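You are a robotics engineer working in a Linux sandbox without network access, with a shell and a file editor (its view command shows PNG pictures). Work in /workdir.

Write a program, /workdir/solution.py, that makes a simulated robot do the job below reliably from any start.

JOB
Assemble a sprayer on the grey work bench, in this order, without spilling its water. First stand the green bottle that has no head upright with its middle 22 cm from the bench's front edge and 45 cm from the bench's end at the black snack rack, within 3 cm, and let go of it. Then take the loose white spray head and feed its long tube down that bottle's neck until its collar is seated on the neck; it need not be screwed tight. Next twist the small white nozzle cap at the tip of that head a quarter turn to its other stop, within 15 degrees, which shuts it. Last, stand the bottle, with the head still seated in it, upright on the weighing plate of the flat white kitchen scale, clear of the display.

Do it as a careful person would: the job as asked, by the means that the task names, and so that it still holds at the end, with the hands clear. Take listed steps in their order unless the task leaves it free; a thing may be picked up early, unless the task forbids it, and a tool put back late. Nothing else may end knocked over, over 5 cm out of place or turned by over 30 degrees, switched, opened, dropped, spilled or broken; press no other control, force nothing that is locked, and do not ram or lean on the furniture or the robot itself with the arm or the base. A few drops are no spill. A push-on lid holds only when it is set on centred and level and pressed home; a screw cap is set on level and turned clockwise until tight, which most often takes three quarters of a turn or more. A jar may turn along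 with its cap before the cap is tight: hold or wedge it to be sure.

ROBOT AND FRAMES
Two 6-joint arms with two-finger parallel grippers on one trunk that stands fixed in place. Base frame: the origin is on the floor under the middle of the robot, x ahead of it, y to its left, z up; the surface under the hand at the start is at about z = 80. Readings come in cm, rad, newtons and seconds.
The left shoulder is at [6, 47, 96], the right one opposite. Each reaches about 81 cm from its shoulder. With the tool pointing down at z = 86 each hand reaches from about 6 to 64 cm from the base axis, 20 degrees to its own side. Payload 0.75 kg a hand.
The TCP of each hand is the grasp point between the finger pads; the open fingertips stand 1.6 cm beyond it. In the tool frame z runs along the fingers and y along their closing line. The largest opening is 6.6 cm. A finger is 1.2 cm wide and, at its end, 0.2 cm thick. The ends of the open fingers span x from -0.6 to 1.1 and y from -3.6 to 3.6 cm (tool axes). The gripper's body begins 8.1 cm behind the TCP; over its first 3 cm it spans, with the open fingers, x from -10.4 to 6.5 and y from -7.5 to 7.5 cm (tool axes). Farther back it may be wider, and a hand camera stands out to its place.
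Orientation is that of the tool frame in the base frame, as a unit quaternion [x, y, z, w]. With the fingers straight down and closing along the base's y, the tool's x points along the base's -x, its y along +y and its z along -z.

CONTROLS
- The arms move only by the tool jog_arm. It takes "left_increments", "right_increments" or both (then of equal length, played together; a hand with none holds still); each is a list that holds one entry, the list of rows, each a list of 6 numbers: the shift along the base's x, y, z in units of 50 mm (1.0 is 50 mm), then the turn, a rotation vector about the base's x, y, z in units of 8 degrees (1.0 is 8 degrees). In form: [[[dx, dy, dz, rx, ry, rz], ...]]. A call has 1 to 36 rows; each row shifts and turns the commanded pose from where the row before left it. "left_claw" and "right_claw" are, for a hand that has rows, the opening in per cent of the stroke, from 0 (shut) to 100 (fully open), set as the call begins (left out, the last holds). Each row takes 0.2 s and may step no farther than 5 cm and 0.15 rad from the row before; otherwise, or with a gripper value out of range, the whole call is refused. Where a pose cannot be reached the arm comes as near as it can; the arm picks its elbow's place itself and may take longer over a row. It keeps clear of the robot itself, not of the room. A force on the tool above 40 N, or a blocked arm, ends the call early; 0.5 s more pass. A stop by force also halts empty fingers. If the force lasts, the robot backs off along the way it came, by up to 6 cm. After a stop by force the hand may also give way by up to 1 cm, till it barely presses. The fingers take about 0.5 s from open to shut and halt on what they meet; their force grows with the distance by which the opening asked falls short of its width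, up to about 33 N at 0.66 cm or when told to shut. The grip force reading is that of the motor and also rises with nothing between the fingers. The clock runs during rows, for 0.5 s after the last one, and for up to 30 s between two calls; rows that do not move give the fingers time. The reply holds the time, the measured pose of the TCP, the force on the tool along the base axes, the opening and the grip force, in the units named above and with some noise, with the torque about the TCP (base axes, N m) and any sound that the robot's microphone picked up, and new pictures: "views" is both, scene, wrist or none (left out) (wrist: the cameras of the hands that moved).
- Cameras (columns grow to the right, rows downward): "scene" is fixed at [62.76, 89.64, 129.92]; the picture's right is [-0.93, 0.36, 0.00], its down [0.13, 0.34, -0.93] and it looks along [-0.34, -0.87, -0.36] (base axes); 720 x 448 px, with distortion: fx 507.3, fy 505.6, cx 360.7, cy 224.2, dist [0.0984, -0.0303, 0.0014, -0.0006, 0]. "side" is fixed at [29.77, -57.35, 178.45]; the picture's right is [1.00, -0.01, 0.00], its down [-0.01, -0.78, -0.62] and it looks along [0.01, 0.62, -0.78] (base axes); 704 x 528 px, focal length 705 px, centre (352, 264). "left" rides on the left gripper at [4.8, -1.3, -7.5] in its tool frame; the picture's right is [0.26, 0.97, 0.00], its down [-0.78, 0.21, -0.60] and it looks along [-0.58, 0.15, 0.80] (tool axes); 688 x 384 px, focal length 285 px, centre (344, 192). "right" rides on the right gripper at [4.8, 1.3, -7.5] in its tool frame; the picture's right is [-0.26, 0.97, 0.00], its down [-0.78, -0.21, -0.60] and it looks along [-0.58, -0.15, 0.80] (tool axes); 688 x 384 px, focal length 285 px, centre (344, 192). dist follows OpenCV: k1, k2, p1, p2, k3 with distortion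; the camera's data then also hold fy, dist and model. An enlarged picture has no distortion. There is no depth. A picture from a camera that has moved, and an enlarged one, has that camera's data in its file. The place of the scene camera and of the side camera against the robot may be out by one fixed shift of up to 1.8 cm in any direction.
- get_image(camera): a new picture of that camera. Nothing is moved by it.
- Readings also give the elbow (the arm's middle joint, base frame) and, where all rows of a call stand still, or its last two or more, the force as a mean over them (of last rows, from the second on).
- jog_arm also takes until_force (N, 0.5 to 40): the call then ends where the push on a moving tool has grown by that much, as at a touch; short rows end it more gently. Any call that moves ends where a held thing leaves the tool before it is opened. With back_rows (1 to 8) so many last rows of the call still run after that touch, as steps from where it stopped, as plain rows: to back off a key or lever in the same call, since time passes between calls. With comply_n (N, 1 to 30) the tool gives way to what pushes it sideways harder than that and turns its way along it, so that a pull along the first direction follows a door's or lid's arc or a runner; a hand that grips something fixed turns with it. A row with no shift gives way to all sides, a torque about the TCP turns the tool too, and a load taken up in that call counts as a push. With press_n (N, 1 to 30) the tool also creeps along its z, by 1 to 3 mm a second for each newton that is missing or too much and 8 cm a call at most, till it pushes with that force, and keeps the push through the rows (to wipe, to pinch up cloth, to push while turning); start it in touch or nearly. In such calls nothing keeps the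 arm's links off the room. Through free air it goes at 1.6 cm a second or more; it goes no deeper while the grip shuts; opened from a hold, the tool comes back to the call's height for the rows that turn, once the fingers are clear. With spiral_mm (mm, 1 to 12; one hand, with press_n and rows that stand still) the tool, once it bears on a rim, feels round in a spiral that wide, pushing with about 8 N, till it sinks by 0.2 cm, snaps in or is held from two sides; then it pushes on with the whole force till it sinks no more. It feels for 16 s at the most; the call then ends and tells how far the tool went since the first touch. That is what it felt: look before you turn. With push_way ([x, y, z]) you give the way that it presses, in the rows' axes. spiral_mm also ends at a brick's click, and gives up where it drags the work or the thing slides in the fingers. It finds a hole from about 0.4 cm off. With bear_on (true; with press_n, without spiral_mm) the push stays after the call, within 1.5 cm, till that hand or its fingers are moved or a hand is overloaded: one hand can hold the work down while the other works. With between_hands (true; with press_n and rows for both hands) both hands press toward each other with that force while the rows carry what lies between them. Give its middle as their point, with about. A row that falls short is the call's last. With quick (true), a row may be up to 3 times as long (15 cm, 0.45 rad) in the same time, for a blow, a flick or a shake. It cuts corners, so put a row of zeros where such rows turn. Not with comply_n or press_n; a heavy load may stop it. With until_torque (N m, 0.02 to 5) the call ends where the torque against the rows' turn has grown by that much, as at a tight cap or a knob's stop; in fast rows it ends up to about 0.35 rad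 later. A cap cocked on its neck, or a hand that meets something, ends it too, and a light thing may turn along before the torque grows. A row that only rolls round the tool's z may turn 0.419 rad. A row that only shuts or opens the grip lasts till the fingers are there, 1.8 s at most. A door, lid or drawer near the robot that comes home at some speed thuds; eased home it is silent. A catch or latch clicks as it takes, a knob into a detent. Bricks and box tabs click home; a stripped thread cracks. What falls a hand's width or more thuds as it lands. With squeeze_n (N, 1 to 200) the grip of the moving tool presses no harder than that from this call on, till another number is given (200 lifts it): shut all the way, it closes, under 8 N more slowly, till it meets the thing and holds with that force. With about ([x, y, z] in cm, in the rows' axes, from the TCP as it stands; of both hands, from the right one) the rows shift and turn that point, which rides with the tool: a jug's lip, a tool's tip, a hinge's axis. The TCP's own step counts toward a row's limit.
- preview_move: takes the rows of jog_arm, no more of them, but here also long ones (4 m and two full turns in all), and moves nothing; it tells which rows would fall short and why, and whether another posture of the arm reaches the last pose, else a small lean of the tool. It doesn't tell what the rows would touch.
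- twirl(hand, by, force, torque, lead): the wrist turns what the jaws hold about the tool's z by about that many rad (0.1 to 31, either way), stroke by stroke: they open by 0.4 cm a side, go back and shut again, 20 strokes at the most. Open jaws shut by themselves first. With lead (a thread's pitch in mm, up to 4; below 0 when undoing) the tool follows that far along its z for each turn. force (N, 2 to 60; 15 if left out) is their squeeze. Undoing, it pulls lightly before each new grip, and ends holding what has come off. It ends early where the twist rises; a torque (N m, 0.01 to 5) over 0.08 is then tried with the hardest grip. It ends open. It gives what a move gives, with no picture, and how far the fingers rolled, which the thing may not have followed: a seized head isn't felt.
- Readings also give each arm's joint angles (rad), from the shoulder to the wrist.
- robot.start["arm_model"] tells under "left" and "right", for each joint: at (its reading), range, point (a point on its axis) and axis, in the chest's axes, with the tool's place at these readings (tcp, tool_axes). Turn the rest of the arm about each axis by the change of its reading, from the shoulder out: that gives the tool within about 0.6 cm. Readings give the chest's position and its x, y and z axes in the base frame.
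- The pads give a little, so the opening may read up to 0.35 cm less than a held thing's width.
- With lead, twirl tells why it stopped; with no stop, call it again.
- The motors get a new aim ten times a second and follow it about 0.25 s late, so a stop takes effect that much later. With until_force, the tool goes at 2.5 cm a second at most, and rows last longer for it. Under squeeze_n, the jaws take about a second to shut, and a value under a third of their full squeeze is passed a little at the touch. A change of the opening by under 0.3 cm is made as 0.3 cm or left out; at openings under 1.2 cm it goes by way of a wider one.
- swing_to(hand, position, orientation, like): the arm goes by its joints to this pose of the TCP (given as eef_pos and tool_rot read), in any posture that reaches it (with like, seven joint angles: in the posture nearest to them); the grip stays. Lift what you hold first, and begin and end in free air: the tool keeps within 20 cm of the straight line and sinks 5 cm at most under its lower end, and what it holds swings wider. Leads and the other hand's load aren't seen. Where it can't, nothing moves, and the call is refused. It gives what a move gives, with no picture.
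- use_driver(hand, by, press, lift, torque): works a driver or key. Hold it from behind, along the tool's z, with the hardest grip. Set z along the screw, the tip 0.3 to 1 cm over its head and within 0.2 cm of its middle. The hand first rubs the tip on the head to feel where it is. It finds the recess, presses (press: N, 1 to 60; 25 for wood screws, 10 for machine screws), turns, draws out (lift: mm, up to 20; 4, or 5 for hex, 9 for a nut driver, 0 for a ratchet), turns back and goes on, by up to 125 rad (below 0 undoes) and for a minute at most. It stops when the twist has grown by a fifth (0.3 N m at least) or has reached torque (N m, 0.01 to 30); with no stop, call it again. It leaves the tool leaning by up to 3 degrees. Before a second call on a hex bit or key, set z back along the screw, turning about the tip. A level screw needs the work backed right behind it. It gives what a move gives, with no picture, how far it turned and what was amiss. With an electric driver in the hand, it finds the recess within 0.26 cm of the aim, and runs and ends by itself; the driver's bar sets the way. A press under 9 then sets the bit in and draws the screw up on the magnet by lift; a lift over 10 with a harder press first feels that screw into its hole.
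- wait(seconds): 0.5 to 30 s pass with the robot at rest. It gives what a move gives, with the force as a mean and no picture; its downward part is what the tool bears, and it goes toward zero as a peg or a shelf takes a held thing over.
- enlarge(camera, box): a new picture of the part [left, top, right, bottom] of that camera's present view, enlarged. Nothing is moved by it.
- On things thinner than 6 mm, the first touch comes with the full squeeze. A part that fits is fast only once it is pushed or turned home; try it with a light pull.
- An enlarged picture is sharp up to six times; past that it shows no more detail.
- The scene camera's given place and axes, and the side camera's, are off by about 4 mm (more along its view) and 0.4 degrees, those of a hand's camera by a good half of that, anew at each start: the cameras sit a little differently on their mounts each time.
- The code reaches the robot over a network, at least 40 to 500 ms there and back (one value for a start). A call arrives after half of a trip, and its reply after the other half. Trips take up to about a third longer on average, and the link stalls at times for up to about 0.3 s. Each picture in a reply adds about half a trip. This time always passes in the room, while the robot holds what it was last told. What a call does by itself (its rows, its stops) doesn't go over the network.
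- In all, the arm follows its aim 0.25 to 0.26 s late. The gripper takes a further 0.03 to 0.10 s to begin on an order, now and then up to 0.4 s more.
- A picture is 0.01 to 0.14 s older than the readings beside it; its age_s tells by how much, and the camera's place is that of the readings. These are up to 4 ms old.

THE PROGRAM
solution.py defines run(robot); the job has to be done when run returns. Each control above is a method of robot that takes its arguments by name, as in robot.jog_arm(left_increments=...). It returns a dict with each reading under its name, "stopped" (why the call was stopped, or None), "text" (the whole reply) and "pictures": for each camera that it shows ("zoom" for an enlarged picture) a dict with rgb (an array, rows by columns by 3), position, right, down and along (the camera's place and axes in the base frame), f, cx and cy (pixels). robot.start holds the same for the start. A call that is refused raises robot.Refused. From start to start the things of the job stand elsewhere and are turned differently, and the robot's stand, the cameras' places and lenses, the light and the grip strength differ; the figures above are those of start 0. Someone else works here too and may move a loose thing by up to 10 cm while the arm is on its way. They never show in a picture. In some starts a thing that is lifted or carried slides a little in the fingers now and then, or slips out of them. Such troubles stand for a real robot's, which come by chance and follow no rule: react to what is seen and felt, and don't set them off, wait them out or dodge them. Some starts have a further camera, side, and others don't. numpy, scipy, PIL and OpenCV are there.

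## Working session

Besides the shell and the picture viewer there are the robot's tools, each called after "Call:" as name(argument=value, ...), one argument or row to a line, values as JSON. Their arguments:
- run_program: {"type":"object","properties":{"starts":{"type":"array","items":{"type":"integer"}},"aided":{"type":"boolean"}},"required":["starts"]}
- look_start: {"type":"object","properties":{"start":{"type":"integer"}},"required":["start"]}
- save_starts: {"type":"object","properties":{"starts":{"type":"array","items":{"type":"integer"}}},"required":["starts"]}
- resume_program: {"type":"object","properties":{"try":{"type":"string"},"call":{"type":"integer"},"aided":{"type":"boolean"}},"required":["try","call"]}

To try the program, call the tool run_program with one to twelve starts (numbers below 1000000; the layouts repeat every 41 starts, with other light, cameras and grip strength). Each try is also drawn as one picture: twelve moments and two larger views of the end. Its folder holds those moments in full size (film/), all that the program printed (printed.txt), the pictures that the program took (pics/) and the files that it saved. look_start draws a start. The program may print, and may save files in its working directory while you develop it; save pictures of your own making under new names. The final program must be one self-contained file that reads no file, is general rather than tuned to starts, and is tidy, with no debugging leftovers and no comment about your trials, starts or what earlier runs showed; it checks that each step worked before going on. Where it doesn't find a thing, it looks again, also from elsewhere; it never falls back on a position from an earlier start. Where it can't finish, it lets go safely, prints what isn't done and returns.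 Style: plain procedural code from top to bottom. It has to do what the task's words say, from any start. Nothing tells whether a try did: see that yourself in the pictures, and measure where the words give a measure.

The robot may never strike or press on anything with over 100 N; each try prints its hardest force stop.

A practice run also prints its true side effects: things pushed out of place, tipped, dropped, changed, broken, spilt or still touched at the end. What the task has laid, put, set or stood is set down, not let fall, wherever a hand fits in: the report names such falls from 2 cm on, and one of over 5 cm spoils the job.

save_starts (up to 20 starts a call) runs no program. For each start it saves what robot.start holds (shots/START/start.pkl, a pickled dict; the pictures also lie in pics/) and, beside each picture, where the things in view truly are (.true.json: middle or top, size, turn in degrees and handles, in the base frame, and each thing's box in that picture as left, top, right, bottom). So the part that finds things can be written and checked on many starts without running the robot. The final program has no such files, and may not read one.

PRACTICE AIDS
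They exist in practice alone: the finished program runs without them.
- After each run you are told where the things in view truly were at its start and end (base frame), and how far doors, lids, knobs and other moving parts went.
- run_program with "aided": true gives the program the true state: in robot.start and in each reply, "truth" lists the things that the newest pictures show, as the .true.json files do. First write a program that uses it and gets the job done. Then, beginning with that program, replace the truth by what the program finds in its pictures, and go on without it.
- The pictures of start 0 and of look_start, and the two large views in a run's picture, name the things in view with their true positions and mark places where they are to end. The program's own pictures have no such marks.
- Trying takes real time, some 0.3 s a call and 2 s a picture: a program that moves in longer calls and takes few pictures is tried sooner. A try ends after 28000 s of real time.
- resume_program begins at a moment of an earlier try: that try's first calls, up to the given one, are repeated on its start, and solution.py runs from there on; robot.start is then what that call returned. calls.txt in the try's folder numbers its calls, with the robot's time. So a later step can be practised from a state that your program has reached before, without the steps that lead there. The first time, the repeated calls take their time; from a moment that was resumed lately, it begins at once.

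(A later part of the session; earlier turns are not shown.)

View /workdir/pics/m1.png

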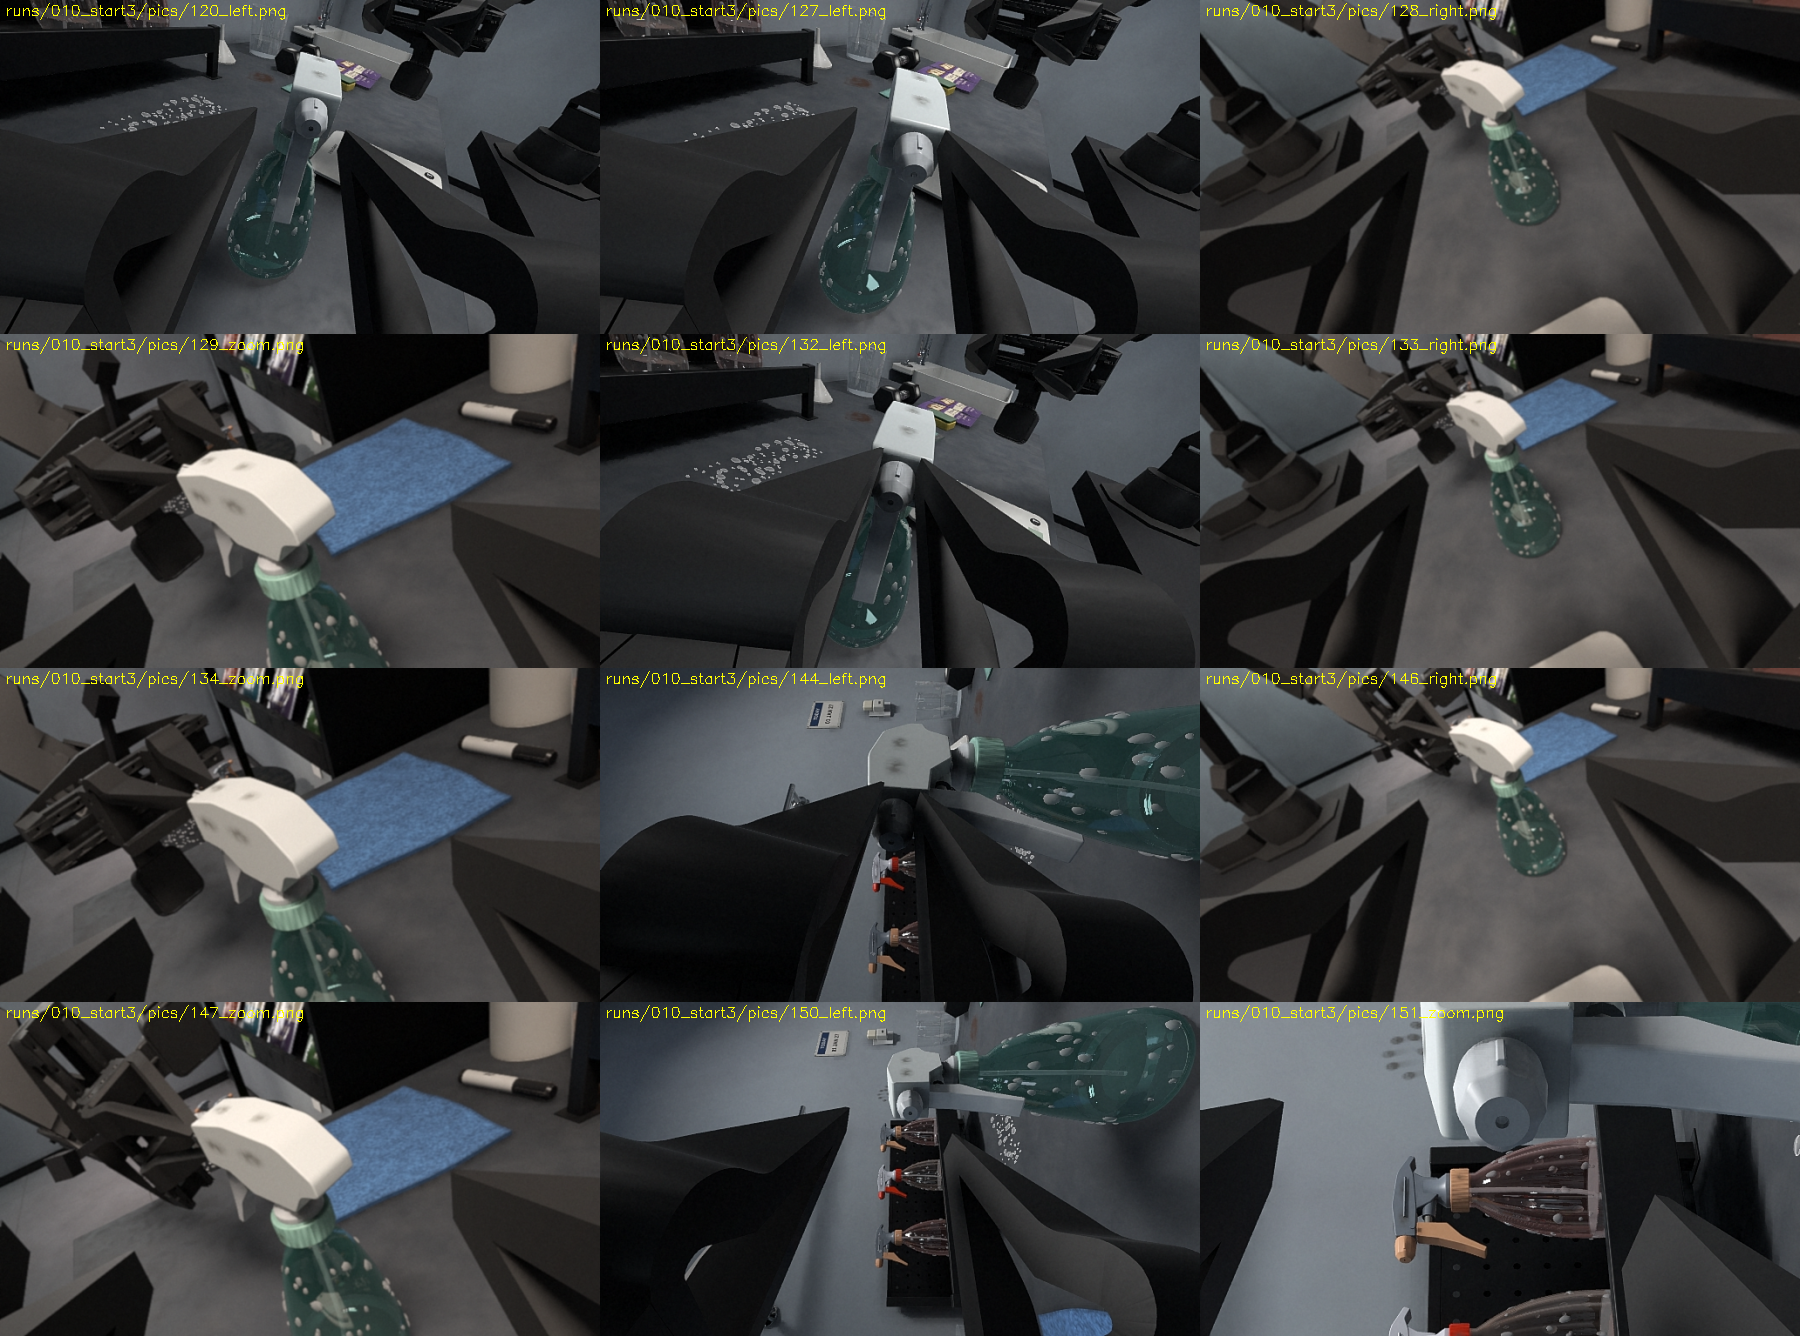

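```bash
cd /workdir && ls -la . src dev runs && cat src/00_head.py src/10_motion.py
```

```text
.:
total 48
drwxr-xr-x  8 agent agent  4096 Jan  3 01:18 .
drwxr-xr-x 22 root  root   4096 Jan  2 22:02 ..
drwxr-xr-x  2 agent agent  4096 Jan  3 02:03 dev
drwxr-xr-x  2 agent agent  4096 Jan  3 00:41 pics
drwxr-xr-x 20 agent agent  4096 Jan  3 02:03 runs
drwxr-xr-x 47 agent agent  4096 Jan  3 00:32 shots
-rw-r--r--  1 agent agent 14456 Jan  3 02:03 solution.py
drwxr-xr-x  2 agent agent  4096 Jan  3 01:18 src
drwxr-xr-x  3 agent agent  4096 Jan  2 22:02 start0

dev:
total 72
drwxr-xr-x 2 agent agent 4096 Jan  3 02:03 .
drwxr-xr-x 8 agent agent 4096 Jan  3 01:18 ..
-rw-r--r-- 1 agent agent  631 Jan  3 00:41 a1.py
-rw-r--r-- 1 agent agent  486 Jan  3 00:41 a2.py
-rw-r--r-- 1 agent agent 1465 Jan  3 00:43 a3.py
-rw-r--r-- 1 agent agent 1011 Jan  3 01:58 common.py
-rw-r--r-- 1 agent agent 2001 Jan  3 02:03 dbg.py
-rw-r--r-- 1 agent agent 1369 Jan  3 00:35 e1.py
-rw-r--r-- 1 agent agent  452 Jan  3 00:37 e2.py
-rw-r--r-- 1 agent agent 1170 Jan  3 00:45 e3.py
-rw-r--r-- 1 agent agent 3579 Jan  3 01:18 e4.py
-rw-r--r-- 1 agent agent 1410 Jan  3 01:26 e5.py
-rw-r--r-- 1 agent agent 2165 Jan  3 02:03 e6.py
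-rw-r--r-- 1 agent agent  811 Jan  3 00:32 mont.py
-rw-r--r-- 1 agent agent 1309 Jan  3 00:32 summ.py
-rw-r--r-- 1 agent agent 2079 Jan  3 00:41 tl.py
-rw-r--r-- 1 agent agent 5370 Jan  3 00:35 xlib.py

runs:
total 80
drwxr-xr-x 20 agent agent 4096 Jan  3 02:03 .
drwxr-xr-x  8 agent agent 4096 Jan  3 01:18 ..
drwxr-xr-x  4 agent agent 4096 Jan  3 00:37 004_start22
drwxr-xr-x  4 agent agent 4096 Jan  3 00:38 005_start0
drwxr-xr-x  4 agent agent 4096 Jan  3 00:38 005_start14
drwxr-xr-x  4 agent agent 4096 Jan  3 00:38 005_start18
drwxr-xr-x  4 agent agent 4096 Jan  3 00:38 005_start19
drwxr-xr-x  4 agent agent 4096 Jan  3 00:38 005_start2
drwxr-xr-x  4 agent agent 4096 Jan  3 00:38 005_start23
drwxr-xr-x  4 agent agent 4096 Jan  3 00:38 005_start24
drwxr-xr-x  4 agent agent 4096 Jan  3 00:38 005_start25
drwxr-xr-x  4 agent agent 4096 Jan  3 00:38 005_start33
drwxr-xr-x  4 agent agent 4096 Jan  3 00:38 005_start39
drwxr-xr-x  4 agent agent 4096 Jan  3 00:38 005_start4
drwxr-xr-x  4 agent agent 4096 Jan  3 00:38 005_start8
drwxr-xr-x  4 agent agent 4096 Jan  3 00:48 006_start3
drwxr-xr-x  4 agent agent 4096 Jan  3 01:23 007_start3
drwxr-xr-x  4 agent agent 4096 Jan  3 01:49 008_start3
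drwxr-xr-x  4 agent agent 4096 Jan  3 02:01 009_start3
drwxr-xr-x  4 agent agent 4096 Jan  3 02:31 010_start3

src:
total 24
drwxr-xr-x 2 agent agent 4096 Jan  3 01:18 .
drwxr-xr-x 8 agent agent 4096 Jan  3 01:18 ..
-rw-r--r-- 1 agent agent  522 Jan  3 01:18 00_head.py
-rw-r--r-- 1 agent agent 8757 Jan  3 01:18 10_motion.py
import cv2
import numpy as np
from numpy.linalg import inv, norm
from scipy.spatial.transform import Rotation

X, Y, Z = np.eye(3)
HANDS = ('left', 'right')
JOINTS = [0, 1, 3, 4, 5, 6]
WRISTS = ((0.0, 1.2), (0.0, -0.8), (1.5, 0.8), (-1.5, 0.8), (1.5, -0.8), (-1.5, -0.8))
# Command less reading (rad) of each joint after it has moved down (first row) or up (second row).
LAG = np.array([[-4.3, -35, -13, -2, -5, -5], [4.3, -2, 1.5, 2, 5, 5]]) / 1000
LAG_SPREAD = np.array([3, 20, 8, 0, 0, 0]) / 1000

now, arms = {}, {}


# ---------------------------------------------------------------- geometry

def unit(v):
    v = np.asarray(v, float)
    return v / np.linalg.norm(v, axis=-1, keepdims=True)


def rot(vector):
    return cv2.Rodrigues(np.asarray(vector, float))[0]


def turn_of(pose):
    return Rotation.from_matrix(pose[:3, :3]).as_rotvec()


def frame(position, axes=np.eye(3)):
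    pose = np.eye(4)
    pose[:3, :3], pose[:3, 3] = axes, position
    return pose


def spin(axis, degrees):
    return frame([0, 0, 0], rot(unit(axis) * np.radians(degrees)))


def carry(pose, points):
    return np.asarray(points, float) @ pose[:3, :3].T + pose[:3, 3]


def blend(a, b, part):
    return frame(a[:3, 3] + part * (b[:3, 3] - a[:3, 3]), rot(part * turn_of(b @ inv(a))) @ a[:3, :3])


def gap(a, b):
    """Distance (cm) and angle (degrees) between two poses."""
    return norm(a[:3, 3] - b[:3, 3]), np.degrees(norm(turn_of(a @ inv(b))))


def bearing(v):
    return np.degrees(np.arctan2(v[1], v[0]))


def wrap(degrees):
    return (degrees + 180) % 360 - 180


def aim(point, heading, pitch, roll=0.0, back=0.0):
    """Tool pose that points at a point from `back` cm away; at roll 0 the camera is on top."""
    return frame(point) @ spin(Z, heading) @ spin(Y, pitch + 90) @ spin(Z, 180 + roll) @ frame(-back * Z)


# ---------------------------------------------------------------- arms

def call(name, **arguments):
    reply = getattr(now['robot'], name)(**arguments)
    if 'left_eef_pos' in reply:
        now['reading'] = reply
    return reply


def tool(hand):
    reading = now['reading']
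    return frame(reading[hand + '_eef_pos'], Rotation.from_quat(reading[hand + '_tool_rot']).as_matrix())


def joints(hand):
    return np.array(now['reading'][hand + '_joint angles'])[JOINTS]


def opening(hand):
    return now['reading'][hand + '_gripper_width']


def set_up_arms(robot):
    now.update(robot=robot, reading=robot.start)
    chest = frame(robot.start['chest position'], np.array(robot.start['chest axes']).T)
    for hand in HANDS:
        model = {key: np.array(value, float) for key, value in robot.start['arm_model'][hand].items()}
        arms[hand] = dict(
            at=model['at'][JOINTS], range=model['range'][JOINTS],
            point=carry(chest, model['point'][JOINTS]), axis=unit(model['axis'][JOINTS] @ chest[:3, :3].T),
            tool=chest @ frame(model['tcp'], Rotation.from_matrix(model['tool_axes'].T).as_matrix()),
            command=tool(hand), lag=LAG.copy(), way=np.zeros(6, int))


def forward(hand, angles):
    """Tool pose, joint places and joint axes at these joint angles."""
    arm = arms[hand]
    pose, places, axes = np.eye(4), [], []
    for point, axis, angle in zip(arm['point'], arm['axis'], angles - arm['at']):
        places.append(carry(pose, point))
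        axes.append(pose[:3, :3] @ axis)
        turn = rot(axis * angle)
        pose = pose @ frame(point - turn @ point, turn)
    return pose @ arm['tool'], np.array(places), np.array(axes)


def inverse(hand, goal, angles):
    """Joint angles for a tool pose, found from a guess, and the miss that is left (cm)."""
    low, high = arms[hand]['range'].T
    for _ in range(25):
        pose, places, axes = forward(hand, angles)
        miss = np.r_[goal[:3, 3] - pose[:3, 3], 20 * turn_of(goal @ inv(pose))]
        if norm(miss) < 0.005:
            break
        slope = np.c_[np.cross(axes, pose[:3, 3] - places), 20 * axes].T
        step = np.linalg.solve(slope.T @ slope + (0.05 + 0.3 * norm(miss)) * np.eye(6), slope.T @ miss)
        angles = np.clip(angles + step / max(1, 1.5 * abs(step).max()), low, high)
    return angles, norm(miss)


def strain(hand, angles):
    """How awkward a posture is: near a joint limit, at full stretch or with a straight wrist."""
    low, high = arms[hand]['range'].T
    places = forward(hand, angles)[1]
    near_limit = np.maximum(0, 0.3 - np.minimum(angles - low, high - angles)).sum() / 0.15
    stretched = max(0, norm(places[4] - places[1]) - 55.5) / 2
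    straight = max(0, 0.45 - abs(angles[4])) / 0.15
    return near_limit ** 2 + stretched ** 2 + straight ** 2


def posture(hand, poses, guesses=None):
    """The easiest posture in which to pass through these poses: (cost, joint angles at the first)."""
    if guesses is None:
        arm = arms[hand]
        waist = np.radians(bearing(poses[0][:3, 3] - arm['point'][0])) * np.sign(arm['axis'][0][2])
        guesses = [np.array([waist, 0.2, 1.5, roll, bend, twist]) for roll, bend in WRISTS for twist in (-1.6, 1.6)]
    best, tried = (np.inf, None), []
    for guess in guesses:
        first, miss = inverse(hand, poses[0], guess)
        if miss > 0.1 or any(abs(first - other).max() < 0.1 for other in tried):
            continue
        tried.append(first)
        angles, cost = first, strain(hand, first)
        for a, b in zip(poses, poses[1:]):
            count = int(max(gap(a, b)[0] / 5, gap(a, b)[1] / 15)) + 1
            for i in range(count):
                angles, miss = inverse(hand, blend(a, b, (i + 1) / count), angles)
                cost = max(cost, strain(hand, angles)) if miss < 0.1 else np.inf
                if cost == np.inf:
                    break
        cost += 0.05 * abs(first - joints(hand)).sum()
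        if cost < best[0]:
            best = cost, first
    return best


def send(hand, commands, rest=1, **options):
    """Play a list of commanded poses as rows; returns why the arm stopped, if it did."""
    arm = arms[hand]
    rows = []
    for command in commands:
        shift, turn = command[:3, 3] - arm['command'][:3, 3], turn_of(command @ inv(arm['command']))
        count = int(max(norm(shift) / 4.5, norm(turn) / 0.14)) + 1
        rows += [list(np.r_[shift / 5, turn / np.radians(8)] / count)] * count
        arm['command'] = command
    rows += [[0.0] * 6] * rest
    for i in range(0, len(rows), 36):
        stopped = call('jog_arm', **{hand + '_increments': [rows[i:i + 36]]}, **options)['stopped']
        if stopped:
            arm['command'] = tool(hand)
            return stopped
    return None


def glide(hand, goals, pace=2.0, turn_pace=6.0, **options):
    """Go straight through the goals, each joint led by the lag that its friction causes."""
    arm = arms[hand]
    pose = tool(hand)
    angles = began = inverse(hand, pose, joints(hand))[0]
    lead = inverse(hand, arm['command'], angles)[0] - angles
    lead[3:] = np.clip(lead[3:], -0.01, 0.01)
    way, driven, commands = arm['way'].copy(), np.zeros(6, bool), []
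    for goal in goals:
        count = int(max(gap(pose, goal)[0] / pace, gap(pose, goal)[1] / turn_pace)) + 1
        for i in range(count):
            between = blend(pose, goal, (i + 1) / count)
            ahead = inverse(hand, between, angles)[0]
            moving = abs(ahead - began) > 0.0012
            way[moving], driven[moving] = (ahead > began)[moving], True
            lead[moving] = arm['lag'][way, range(6)][moving]
            angles, began = ahead, np.where(moving, ahead, began)
            commands.append(forward(hand, angles + lead)[0] @ inv(forward(hand, angles)[0]) @ between)
        pose = goal
    stopped = send(hand, commands, **options)
    if not stopped:
        seen = np.clip(angles + lead - inverse(hand, tool(hand), angles)[0], LAG[0] - LAG_SPREAD, LAG[1] + LAG_SPREAD)
        for j in np.flatnonzero(driven[:3]):
            arm['lag'][way[j], j] = np.clip(seen[j], *(LAG[way[j], j] + LAG_SPREAD[j] * np.array([-1, 1])))
    arm['way'] = way
    return stopped


def move(hand, goal, within=0.3, **options):
    """Go straight to a pose and correct until the reading is close enough to it."""
    for _ in range(5):
        stopped = glide(hand, [goal], **options)
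        if stopped or gap(tool(hand), goal)[0] < within:
            break
    return stopped


def swing(hand, goal, angles=None):
    """Go to a pose by the joints, through free air; returns whether the arm got there."""
    if angles is None:
        angles = posture(hand, [goal])[1]
    if angles is None:
        return False
    try:
        reply = call('swing_to', hand=hand, position=list(goal[:3, 3]),
                     orientation=list(Rotation.from_matrix(goal[:3, :3]).as_quat()), like=list(np.insert(angles, 2, 0.0)))
    except now['robot'].Refused as refusal:
        note('swing refused', refusal)
        return False
    arms[hand]['command'] = tool(hand) if reply['stopped'] else goal
    return gap(tool(hand), goal)[0] < 4


def grip(hand, width, squeeze=200):
    """Set the opening (cm); at 0 the fingers close on what is between them with that squeeze."""
    send(hand, [], rest=6 if width == 0 else 3, squeeze_n=squeeze, **{hand + '_claw': min(100.0, width / 6.6 * 100)})
    return opening(hand)
```

```bash
cd /workdir && cat dev/dbg.py dev/common.py dev/e4.py dev/e6.py dev/tl.py
```

```text
# ---- development only
import pickle, time
np.set_printoptions(precision=2, suppress=True, linewidth=220)
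LOG = []
_call = call
def call(name, **kw):
    r = _call(name, **kw)
    if 'truth' in r: now['truth'] = r['truth']
    if r.get('stopped'): print('STOPPED', len(LOG), name, r['stopped'])
    LOG.append((name, kw, r))
    return r
def note(*a): print('[%d t=%.0f]' % (len(LOG) - 1, now['reading']['time_s']), *a)
def tdict():
    T = {}
    for x in now['truth']: T.setdefault(x['name'], []).append(x)
    return T
def true_head():
    T = tdict()
    if "green bottle's nozzle" not in T or 'trigger' not in T:
        h = T['hooded spray head'][0]
        return frame(h['centre']) @ spin(Z, h['yaw'] + 180) @ frame([-.74, 0, 2.66])
    n = T["green bottle's nozzle"][0]
    tr = min(T['trigger'], key=lambda a: norm(np.array(a['pivot']) - n['pivot']))
    x = unit(n['axis']); y = np.array(tr['axis'], float); y = unit(y - x * (x @ y))
    return frame(n['pivot'], np.c_[x, y, np.cross(x, y)]) @ frame([-5.5, 0, -5.3])
def true_bottle():
    b = tdict()['green spray bottle'][0]
    return np.array(b['centre']) - [0, 0, 7.1], b['tilt']
def show(hand, tag='', goal=None):
    r = now['reading']
    note(tag, hand, 'p', tool(hand)[:3, 3], 'q', joints(hand), 'F', r[hand + '_contact_force'], 'T', r[hand + '_wrist_torque'], 'w', opening(hand), r[hand + '_grip_force'], '' if goal is None else (tool(hand)[:3, 3] - goal[:3, 3], round(gap(tool(hand), goal)[1], 1)))
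def tstate(tag=''):
    try:
        H = true_head(); b, t = true_bottle()
        note(tag, 'TRUE bottle', b, t, 'head-neck', H[:3, 3] - b, 'hz', H[:3, 2], 'yaw %.0f' % bearing(H[:3, 0]), 'nozzle', tdict().get("green bottle's nozzle", [{}])[0].get('now'))
    except Exception as e: note(tag, 'no truth', repr(e))
def dump():
    for n, kw, r in LOG:
        for p in (r.get('pictures') or {}).values():
            if isinstance(p.get('rgb'), np.ndarray) and False: p['rgb'] = None
    pickle.dump(LOG, open('log.pkl', 'wb'))
def run(robot):
    set_up_arms(robot); now['truth'] = robot.start['truth']; LOG.append(('start', {}, robot.start))
    try: body(robot)
    finally: dump()
def pic(c): return call('get_image', camera=c)['pictures'][c]
def proj(c, P):
    d = np.asarray(P, float) - c['position']
    z = d @ c['along']; x = d @ c['right'] / z; y = d @ c['down'] / z
    return np.stack([c['cx'] + c['f'] * x, c['cy'] + c['f'] * y], -1)
def zoom(cam, P, rad):
    c = pic(cam); u = proj(c, P); s = c['f'] * rad / ((np.array(P) - c['position']) @ c['along'])
    H, W = c['rgb'].shape[:2]
    return call('enlarge', camera=cam, box=[int(max(0, u[0] - s)), int(max(0, u[1] - s)), int(min(W, u[0] + s)), int(min(H, u[1] + s))])
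def pick(hand, options):
    t = time.time()
    res = [(posture(hand, poses), i) for i, (poses, extra) in enumerate(options)]
    (c, q), i = min(res, key=lambda r: r[0][0] + options[r[1]][1])
    note('plan', [round(float(r[0][0]), 1) for r in res], i, q, '%.1fs' % (time.time() - t))
    return i, q
def run(robot):
    set_up_arms(robot); now['truth'] = robot.start['truth']; LOG.append(('start', {}, robot.start))
    try: body(robot)
    finally: dump()
def pic(c): return call('get_image', camera=c)['pictures'][c]
def pick(hand, options):
    t = time.time()
    res = [(posture(hand, poses), i) for i, (poses, extra) in enumerate(options)]
    (c, q), i = min(res, key=lambda r: r[0][0] + options[r[1]][1])
    note('plan', [round(float(r[0][0]), 1) for r in res], i, q, '%.1fs' % (time.time() - t))
    return i, q
def body(robot):
    T = tdict(); s = T["strip for the arms' bases"][0]['top']; spot = np.array([s[0] + 9, s[1] + 30, 80.])
    pan = np.array(T['kitchen scale pan'][0]['top'])
    B, _ = true_bottle(); sh = arms['left']['point'][0]; shr = arms['right']['point'][0]
    swing('right', aim([28, -35, 112], 20, 90, 180)); show('right')
    opts = []
    for off in (-30, 30):
        for pitch in (20, 30):
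            h0 = bearing(B - sh) + off; h1 = bearing(spot - sh) + off
            g = aim(B + [0, 0, 13.6], h0, pitch); e = aim(spot + [0, 0, 13.6], h1, pitch)
            opts.append(([frame([0, 0, 4]) @ g @ frame([0, 0, -9]), g, e, e @ frame([0, 0, -8])], 0))
    i, q = pick('left', opts); pre, g, e, out = opts[i][0]
    swing('left', pre, q); show('left', 'pre', pre); pic('left')
    move('left', g @ frame([0, 0, -4]), .15); show('left', 'near', g @ frame([0, 0, -4])); pic('left')
    move('left', g, .1); show('left', 'at', g); pic('left')
    grip('left', 0, 20); show('left', 'grip'); pic('left'); pic('side'); tstate()
    up = frame([0, 0, 2])
    move('left', up @ g); show('left', 'up', up @ g); tstate()
    move('left', up @ e); show('left', 'over', up @ e); tstate()
    for dz in (1, .5, .2, 0, -.3, -.6):
        glide('left', [frame([0, 0, dz]) @ e], rest=3); show('left', 'down', e); tstate()
    grip('left', 6.6); tstate(); move('left', out); glide('left', [frame([0, 0, 12]) @ out]); tstate()
    B, _ = true_bottle(); H = true_head()
    G = aim([0.6, 0, 4.6], 180, 40)
    g = H @ G; pre = g @ frame([0, 0, -12])
    i, q = pick('left', [([pre, g, frame([0, 0, 15]) @ g], 0)])
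    swing('left', pre, q); show('left', 'pre', pre); pic('left')
    move('left', g @ frame([0, 0, -6]), .15); pic('left'); move('left', g, .1); show('left', 'at', g); pic('left'); tstate()
    grip('left', 0, 25); show('left', 'grip'); pic('left'); tstate()
    move('left', frame([0, 0, 22]) @ g, 1); tstate(); note('held', inv(true_head()) @ tool('left'))
    opts = []
    for off in (-35, -25, 25, 35):
        seat = frame(B + [0, 0, 12.85]) @ spin(Z, bearing(sh - B) + off)
        opts.append(([frame([0, 0, 16]) @ seat @ G, seat @ G], 0))
    i, q = pick('left', opts); top, low = opts[i][0]; seat = low @ inv(G)
    swing('left', top, q); show('left', 'top', top); tstate()
    swing('right', aim(B + [0, 0, 20], bearing(B - shr) + 25, 10, 0, 14)); pic('right'); pic('side')
    def servo(goal, n=2):
        for _ in range(n):
            D = goal @ inv(true_head()); move('left', D @ tool('left'), .08); tstate('servo')
    servo(frame([0, 0, 14.5]) @ seat @ frame([-.7, 0, 0])); pic('right')
    servo(frame([0, 0, 7]) @ seat, 1); pic('right')
    servo(frame([0, 0, 2.2]) @ seat); pic('right'); pic('left')
    a = tool('left')
    for dz in (.6, 1.2, 1.8, 2.2, 2.6):
        glide('left', [frame([0, 0, -dz]) @ a], rest=3); show('left', 'seat'); tstate()
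    pic('right')
    grip('left', 6.6); tstate('released'); pic('right'); pic('left')
    move('left', tool('left') @ frame([0, 0, -12]), 1); tstate(); pic('left'); pic('scene')
def body(robot):
    pic('side'); pic('right'); pic('left'); pic('scene'); tstate(); B, _ = true_bottle()
    a = tool('left'); off = inv(true_head()) @ a; note(off[:3, 3])
    for dz in (.5, 1.2, 2.5, 1, 0): glide('left', [frame([0, 0, dz]) @ a]); tstate('lift')
    grip('left', 6.6); move('left', tool('left') @ frame([0, 0, -12]), 1); tstate()
    H = true_head(); opts = []
    for roll in (0, -45, -90, 45, 90):
        g = H @ aim([6.3, off[1, 3], 5.3], 180, 0, roll)
        opts.append(([g @ frame([0, 0, -8]), g, g @ spin(Z, 95)], abs(roll) / 300))
    i, q = pick('left', opts); pre, g, _ = opts[i][0]
    swing('left', pre, q); show('left', 'pre', pre); pic('left')
    grip('left', 3.5)
    move('left', g @ frame([0, 0, -3]), .15); pic('left'); move('left', g, .1); show('left', 'at', g); pic('left'); zoom('right', B + [0, 0, 17], 8); tstate()
    grip('left', 0, 12); show('left', 'grip'); tstate(); pic('left'); zoom('right', B + [0, 0, 17], 8)
    g = tool('left')
    for d in (15, 30, 45, 60, 75, 85, 95, 105):
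        glide('left', [g @ spin(Z, d)], rest=3); show('left', d); tstate()
    pic('left'); zoom('right', B + [0, 0, 17], 8)
    grip('left', 4); tstate(); move('left', tool('left') @ frame([0, 0, -8]), 1); tstate(); zoom('left', carry(true_head(), [6, 0, 5.3]), 3)
    glide('left', [frame([-5, 10, 8]) @ tool('left')])
    B, _ = true_bottle(); H = true_head(); pan = np.array(tdict()['kitchen scale pan'][0]['top']); shr = arms['right']['point'][0]
    opts = []
    for off in (-30, 0, 30):
        for pitch in (10, 25):
            g = aim(carry(H, [0, 0, .8]), bearing(B - shr) + off, pitch); e = aim(pan + [0, 0, 14.2], bearing(pan - shr) + off, pitch)
            opts.append(([g @ frame([0, 0, -8]), g, frame([0, 0, 4]) @ g, frame([0, 0, 2]) @ e, e, e @ frame([0, 0, -8])], 0))
    i, q = pick('right', opts); pre, g, up, over, e, out = opts[i][0]
    swing('right', pre, q); pic('right'); move('right', g, .1); pic('right'); grip('right', 0, 25); show('right', 'grip'); tstate()
    for p in (up, over, e): move('right', p); show('right', '', p); tstate()
    grip('right', 6.6); move('right', out); tstate(); pic('right')
import pickle, numpy as np, cv2, glob
from scipy.spatial.transform import Rotation as Rot
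np.set_printoptions(precision=2, suppress=True, linewidth=200)
def unit(v):
    v=np.asarray(v,float); return v/np.linalg.norm(v)
def load(run): return pickle.load(open(f'runs/{run}/log.pkl','rb'))
def proj(c, P):
    d = np.asarray(P, float) - c['position']
    z = d @ c['along']; x = d @ c['right'] / z; y = d @ c['down'] / z
    if c.get('dist') is not None:
        k1, k2, p1, p2, k3 = c['dist']; r2 = x * x + y * y; g = 1 + k1 * r2 + k2 * r2 ** 2 + k3 * r2 ** 3
        x, y = x * g + 2 * p1 * x * y + p2 * (r2 + 2 * x * x), y * g + p1 * (r2 + 2 * y * y) + 2 * p2 * x * y
    return np.stack([c['cx'] + c['f'] * x, c['cy'] + c.get('fy', c['f']) * y], -1)
def tdict(t):
    T={}
    for x in t:
        T.setdefault(x['name'],[]).append(x)
    return T
def head_truth(t):
    """returns R and nozzle pivot"""
    T=tdict(t); n=T["green bottle's nozzle"][0]
    tr=min(T['trigger'],key=lambda a:np.linalg.norm(np.array(a['pivot'])-n['pivot']))
    x=unit(n['axis']); y=np.array(tr['axis'],float); y=unit(y-x*(x@y))
    return np.c_[x,y,np.cross(x,y)], np.array(n['pivot'])
def rectify(c,o,a,b,ra,rb,s):
    A,B=np.meshgrid(np.arange(ra[0],ra[1],1/s),np.arange(rb[1],rb[0],-1/s))
    u=proj(c,o+A[...,None]*a+B[...,None]*b).astype(np.float32)-.5
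    im=cv2.remap(c['rgb'],u[...,0],u[...,1],cv2.INTER_CUBIC)[...,::-1].copy()
    im=np.clip(im.astype(float)*1.3,0,255).astype(np.uint8)
    ov=im.copy()
    for x in range(int(np.ceil(ra[0])),int(ra[1])+1):
        cv2.line(ov,(int((x-ra[0])*s),0),(int((x-ra[0])*s),im.shape[0]),(0,255,255),1); cv2.putText(im,str(x),(int((x-ra[0])*s)+2,12),0,.4,(0,255,255)); cv2.putText(ov,str(x),(int((x-ra[0])*s)+2,12),0,.4,(0,255,255))
    for y in range(int(np.ceil(rb[0])),int(rb[1])+1):
        cv2.line(ov,(0,int((rb[1]-y)*s)),(im.shape[1],int((rb[1]-y)*s)),(0,255,255),1); cv2.putText(im,str(y),(2,int((rb[1]-y)*s)-2),0,.4,(0,255,255)); cv2.putText(ov,str(y),(2,int((rb[1]-y)*s)-2),0,.4,(0,255,255))
    return cv2.addWeighted(im,.75,ov,.25,0)
```

```bash
cd /workdir && cat dev/mont.py && ls runs/007_start3 runs/007_start3/pics runs/010_start3/pics shots/3 shots/3/pics && cat shots/3/pics/*scene.true.json | head -c 5000
```

```text
import cv2,sys,numpy as np
def mont(files,out,cols=3,w=660,labels=None):
    ims=[]
    for i,f in enumerate(files):
        im=cv2.imread(f) if isinstance(f,str) else f
        h=int(im.shape[0]*w/im.shape[1])
        im=cv2.resize(im,(w,h),interpolation=cv2.INTER_AREA if w<im.shape[1] else cv2.INTER_CUBIC)
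        lab=labels[i] if labels else (f[-40:] if isinstance(f,str) else str(i))
        cv2.putText(im,lab,(5,15),0,0.5,(0,255,255),1)
        ims.append(im)
    H=max(i.shape[0] for i in ims)
    ims=[np.pad(i,((0,H-i.shape[0]),(0,0),(0,0))) for i in ims]
    while len(ims)%cols: ims.append(np.zeros_like(ims[0]))
    cv2.imwrite(out,np.vstack([np.hstack(ims[i:i+cols]) for i in range(0,len(ims),cols)]))
if __name__=='__main__':
    mont(sys.argv[4:],sys.argv[1],int(sys.argv[2]),int(sys.argv[3]))
runs/007_start3:
calls.txt
film
film.png
log.pkl
pics
printed.txt
solution.py

runs/007_start3/pics:
000_left.json
000_left.png
000_right.json
000_right.png
000_scene.json
000_scene.png
000_side.json
000_side.png
003_left.json
003_left.png
010_left.json
010_left.png
017_left.json
017_left.png
020_left.json
020_left.png
021_side.json
021_side.png
044_left.json
044_left.png
050_left.json
050_left.png
055_left.json
055_left.png
057_left.json
057_left.png
063_right.json
063_right.png
064_side.json
064_side.png
074_right.json
074_right.png
081_right.json
081_right.png
094_right.json
094_right.png
095_left.json
095_left.png
103_right.json
103_right.png
105_right.json
105_right.png
106_left.json
106_left.png
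108_left.json
108_left.png
109_scene.json
109_scene.png

runs/010_start3/pics:
102_side.json
102_side.png
103_right.json
103_right.png
104_left.json
104_left.png
105_scene.json
105_scene.png
116_left.json
116_left.png
120_left.json
120_left.png
127_left.json
127_left.png
128_right.json
128_right.png
129_zoom.json
129_zoom.png
132_left.json
132_left.png
133_right.json
133_right.png
134_zoom.json
134_zoom.png
144_left.json
144_left.png
146_right.json
146_right.png
147_zoom.json
147_zoom.png
150_left.json
150_left.png
151_zoom.json
151_zoom.png
155_right.json
155_right.png
161_right.json
161_right.png
174_right.json
174_right.png

shots/3:
pics
start.pkl

shots/3/pics:
000_left.json
000_left.png
000_left.true.json
000_right.json
000_right.png
000_right.true.json
000_scene.json
000_scene.png
000_scene.true.json
000_side.json
000_side.png
000_side.true.json
{"time_s": 0.0, "things": [{"name": "green spray bottle", "centre": [61.0, 10.2, 87.1], "size": [8.3, 8.3, 14.2], "yaw": -44.0, "tilt": 0, "foot_top_z": [80.0, 94.2], "box": [477, 241, 525, 317]}, {"name": "strip for the arms' bases", "top": [40.0, -24.0, 80.0], "size": [146.0, 25.0], "yaw": -90.0}, {"name": "hooded spray head", "centre": [31.3, 35.2, 82.5], "size": [8.9, 3.4, 19.1], "yaw": -93.0, "tilt": 75, "foot_top_z": [75.7, 89.2], "box": [395, 189, 433, 224]}, {"name": "green bottle's nozzle", "centre": [31.0, 28.9, 89.6], "handles": [[31.0, 28.9, 89.8]], "moves": "turns", "axis": [0.01, 0.26, 0.97], "pivot": [31.0, 28.8, 89.2], "now": 90.0, "shut_open": [0.0, 90.0], "box": [403, 183, 410, 191]}, {"name": "kitchen scale pan", "top": [42.6, -17.0, 81.8], "size": [14.6, 14.0], "yaw": -90.0}, {"name": "trigger", "centre": [31.2, 32.0, 87.8], "handles": [[31.2, 33.2, 88.3]], "moves": "turns", "axis": [-1.0, 0.06, 0.0], "pivot":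 [31.0, 29.4, 87.9], "now": -0.0, "shut_open": [0.0, 20.0], "box": [410, 181, 422, 194]}, {"name": "kitchen scale tare button", "centre": [32.2, -22.5, 81.9], "handles": [[32.2, -22.5, 82.1]], "moves": "slides", "axis": [0.0, 0.0, -1.0], "now": -0.0, "shut_open": [0.0, 0.2], "box": [270, 342, 280, 351]}, {"name": "kitchen scale", "centre": [40.8, -17.0, 80.9], "size": [17.0, 22.0, 1.8], "yaw": -90.0, "tilt": 0, "foot_top_z": [80.0, 81.8], "box": [257, 298, 410, 412]}]}
```

View /workdir/start0/pics/000_side.png

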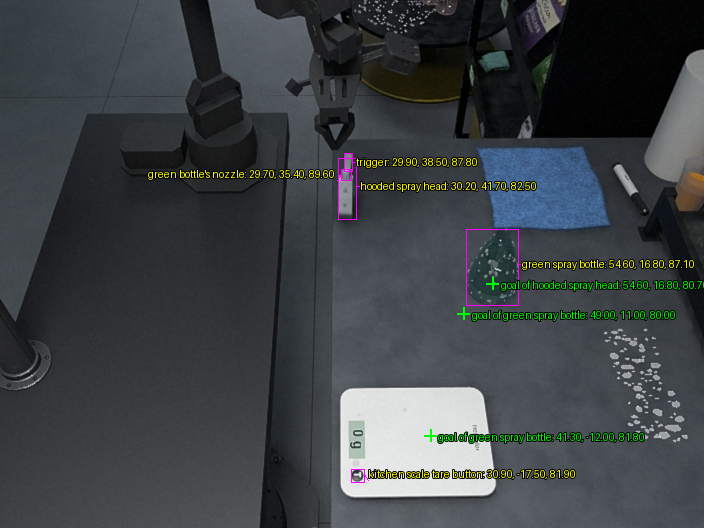

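```bash
cd /workdir && P=runs/007_start3/pics && python3 dev/mont.py pics/m.png 3 660 $P/000_left.png $P/003_left.png $P/010_left.png $P/020_left.png $P/044_left.png $P/050_left.png $P/057_left.png $P/063_right.png $P/074_right.png $P/094_right.png $P/095_left.png $P/108_left.png
```

```text
(no output)
```

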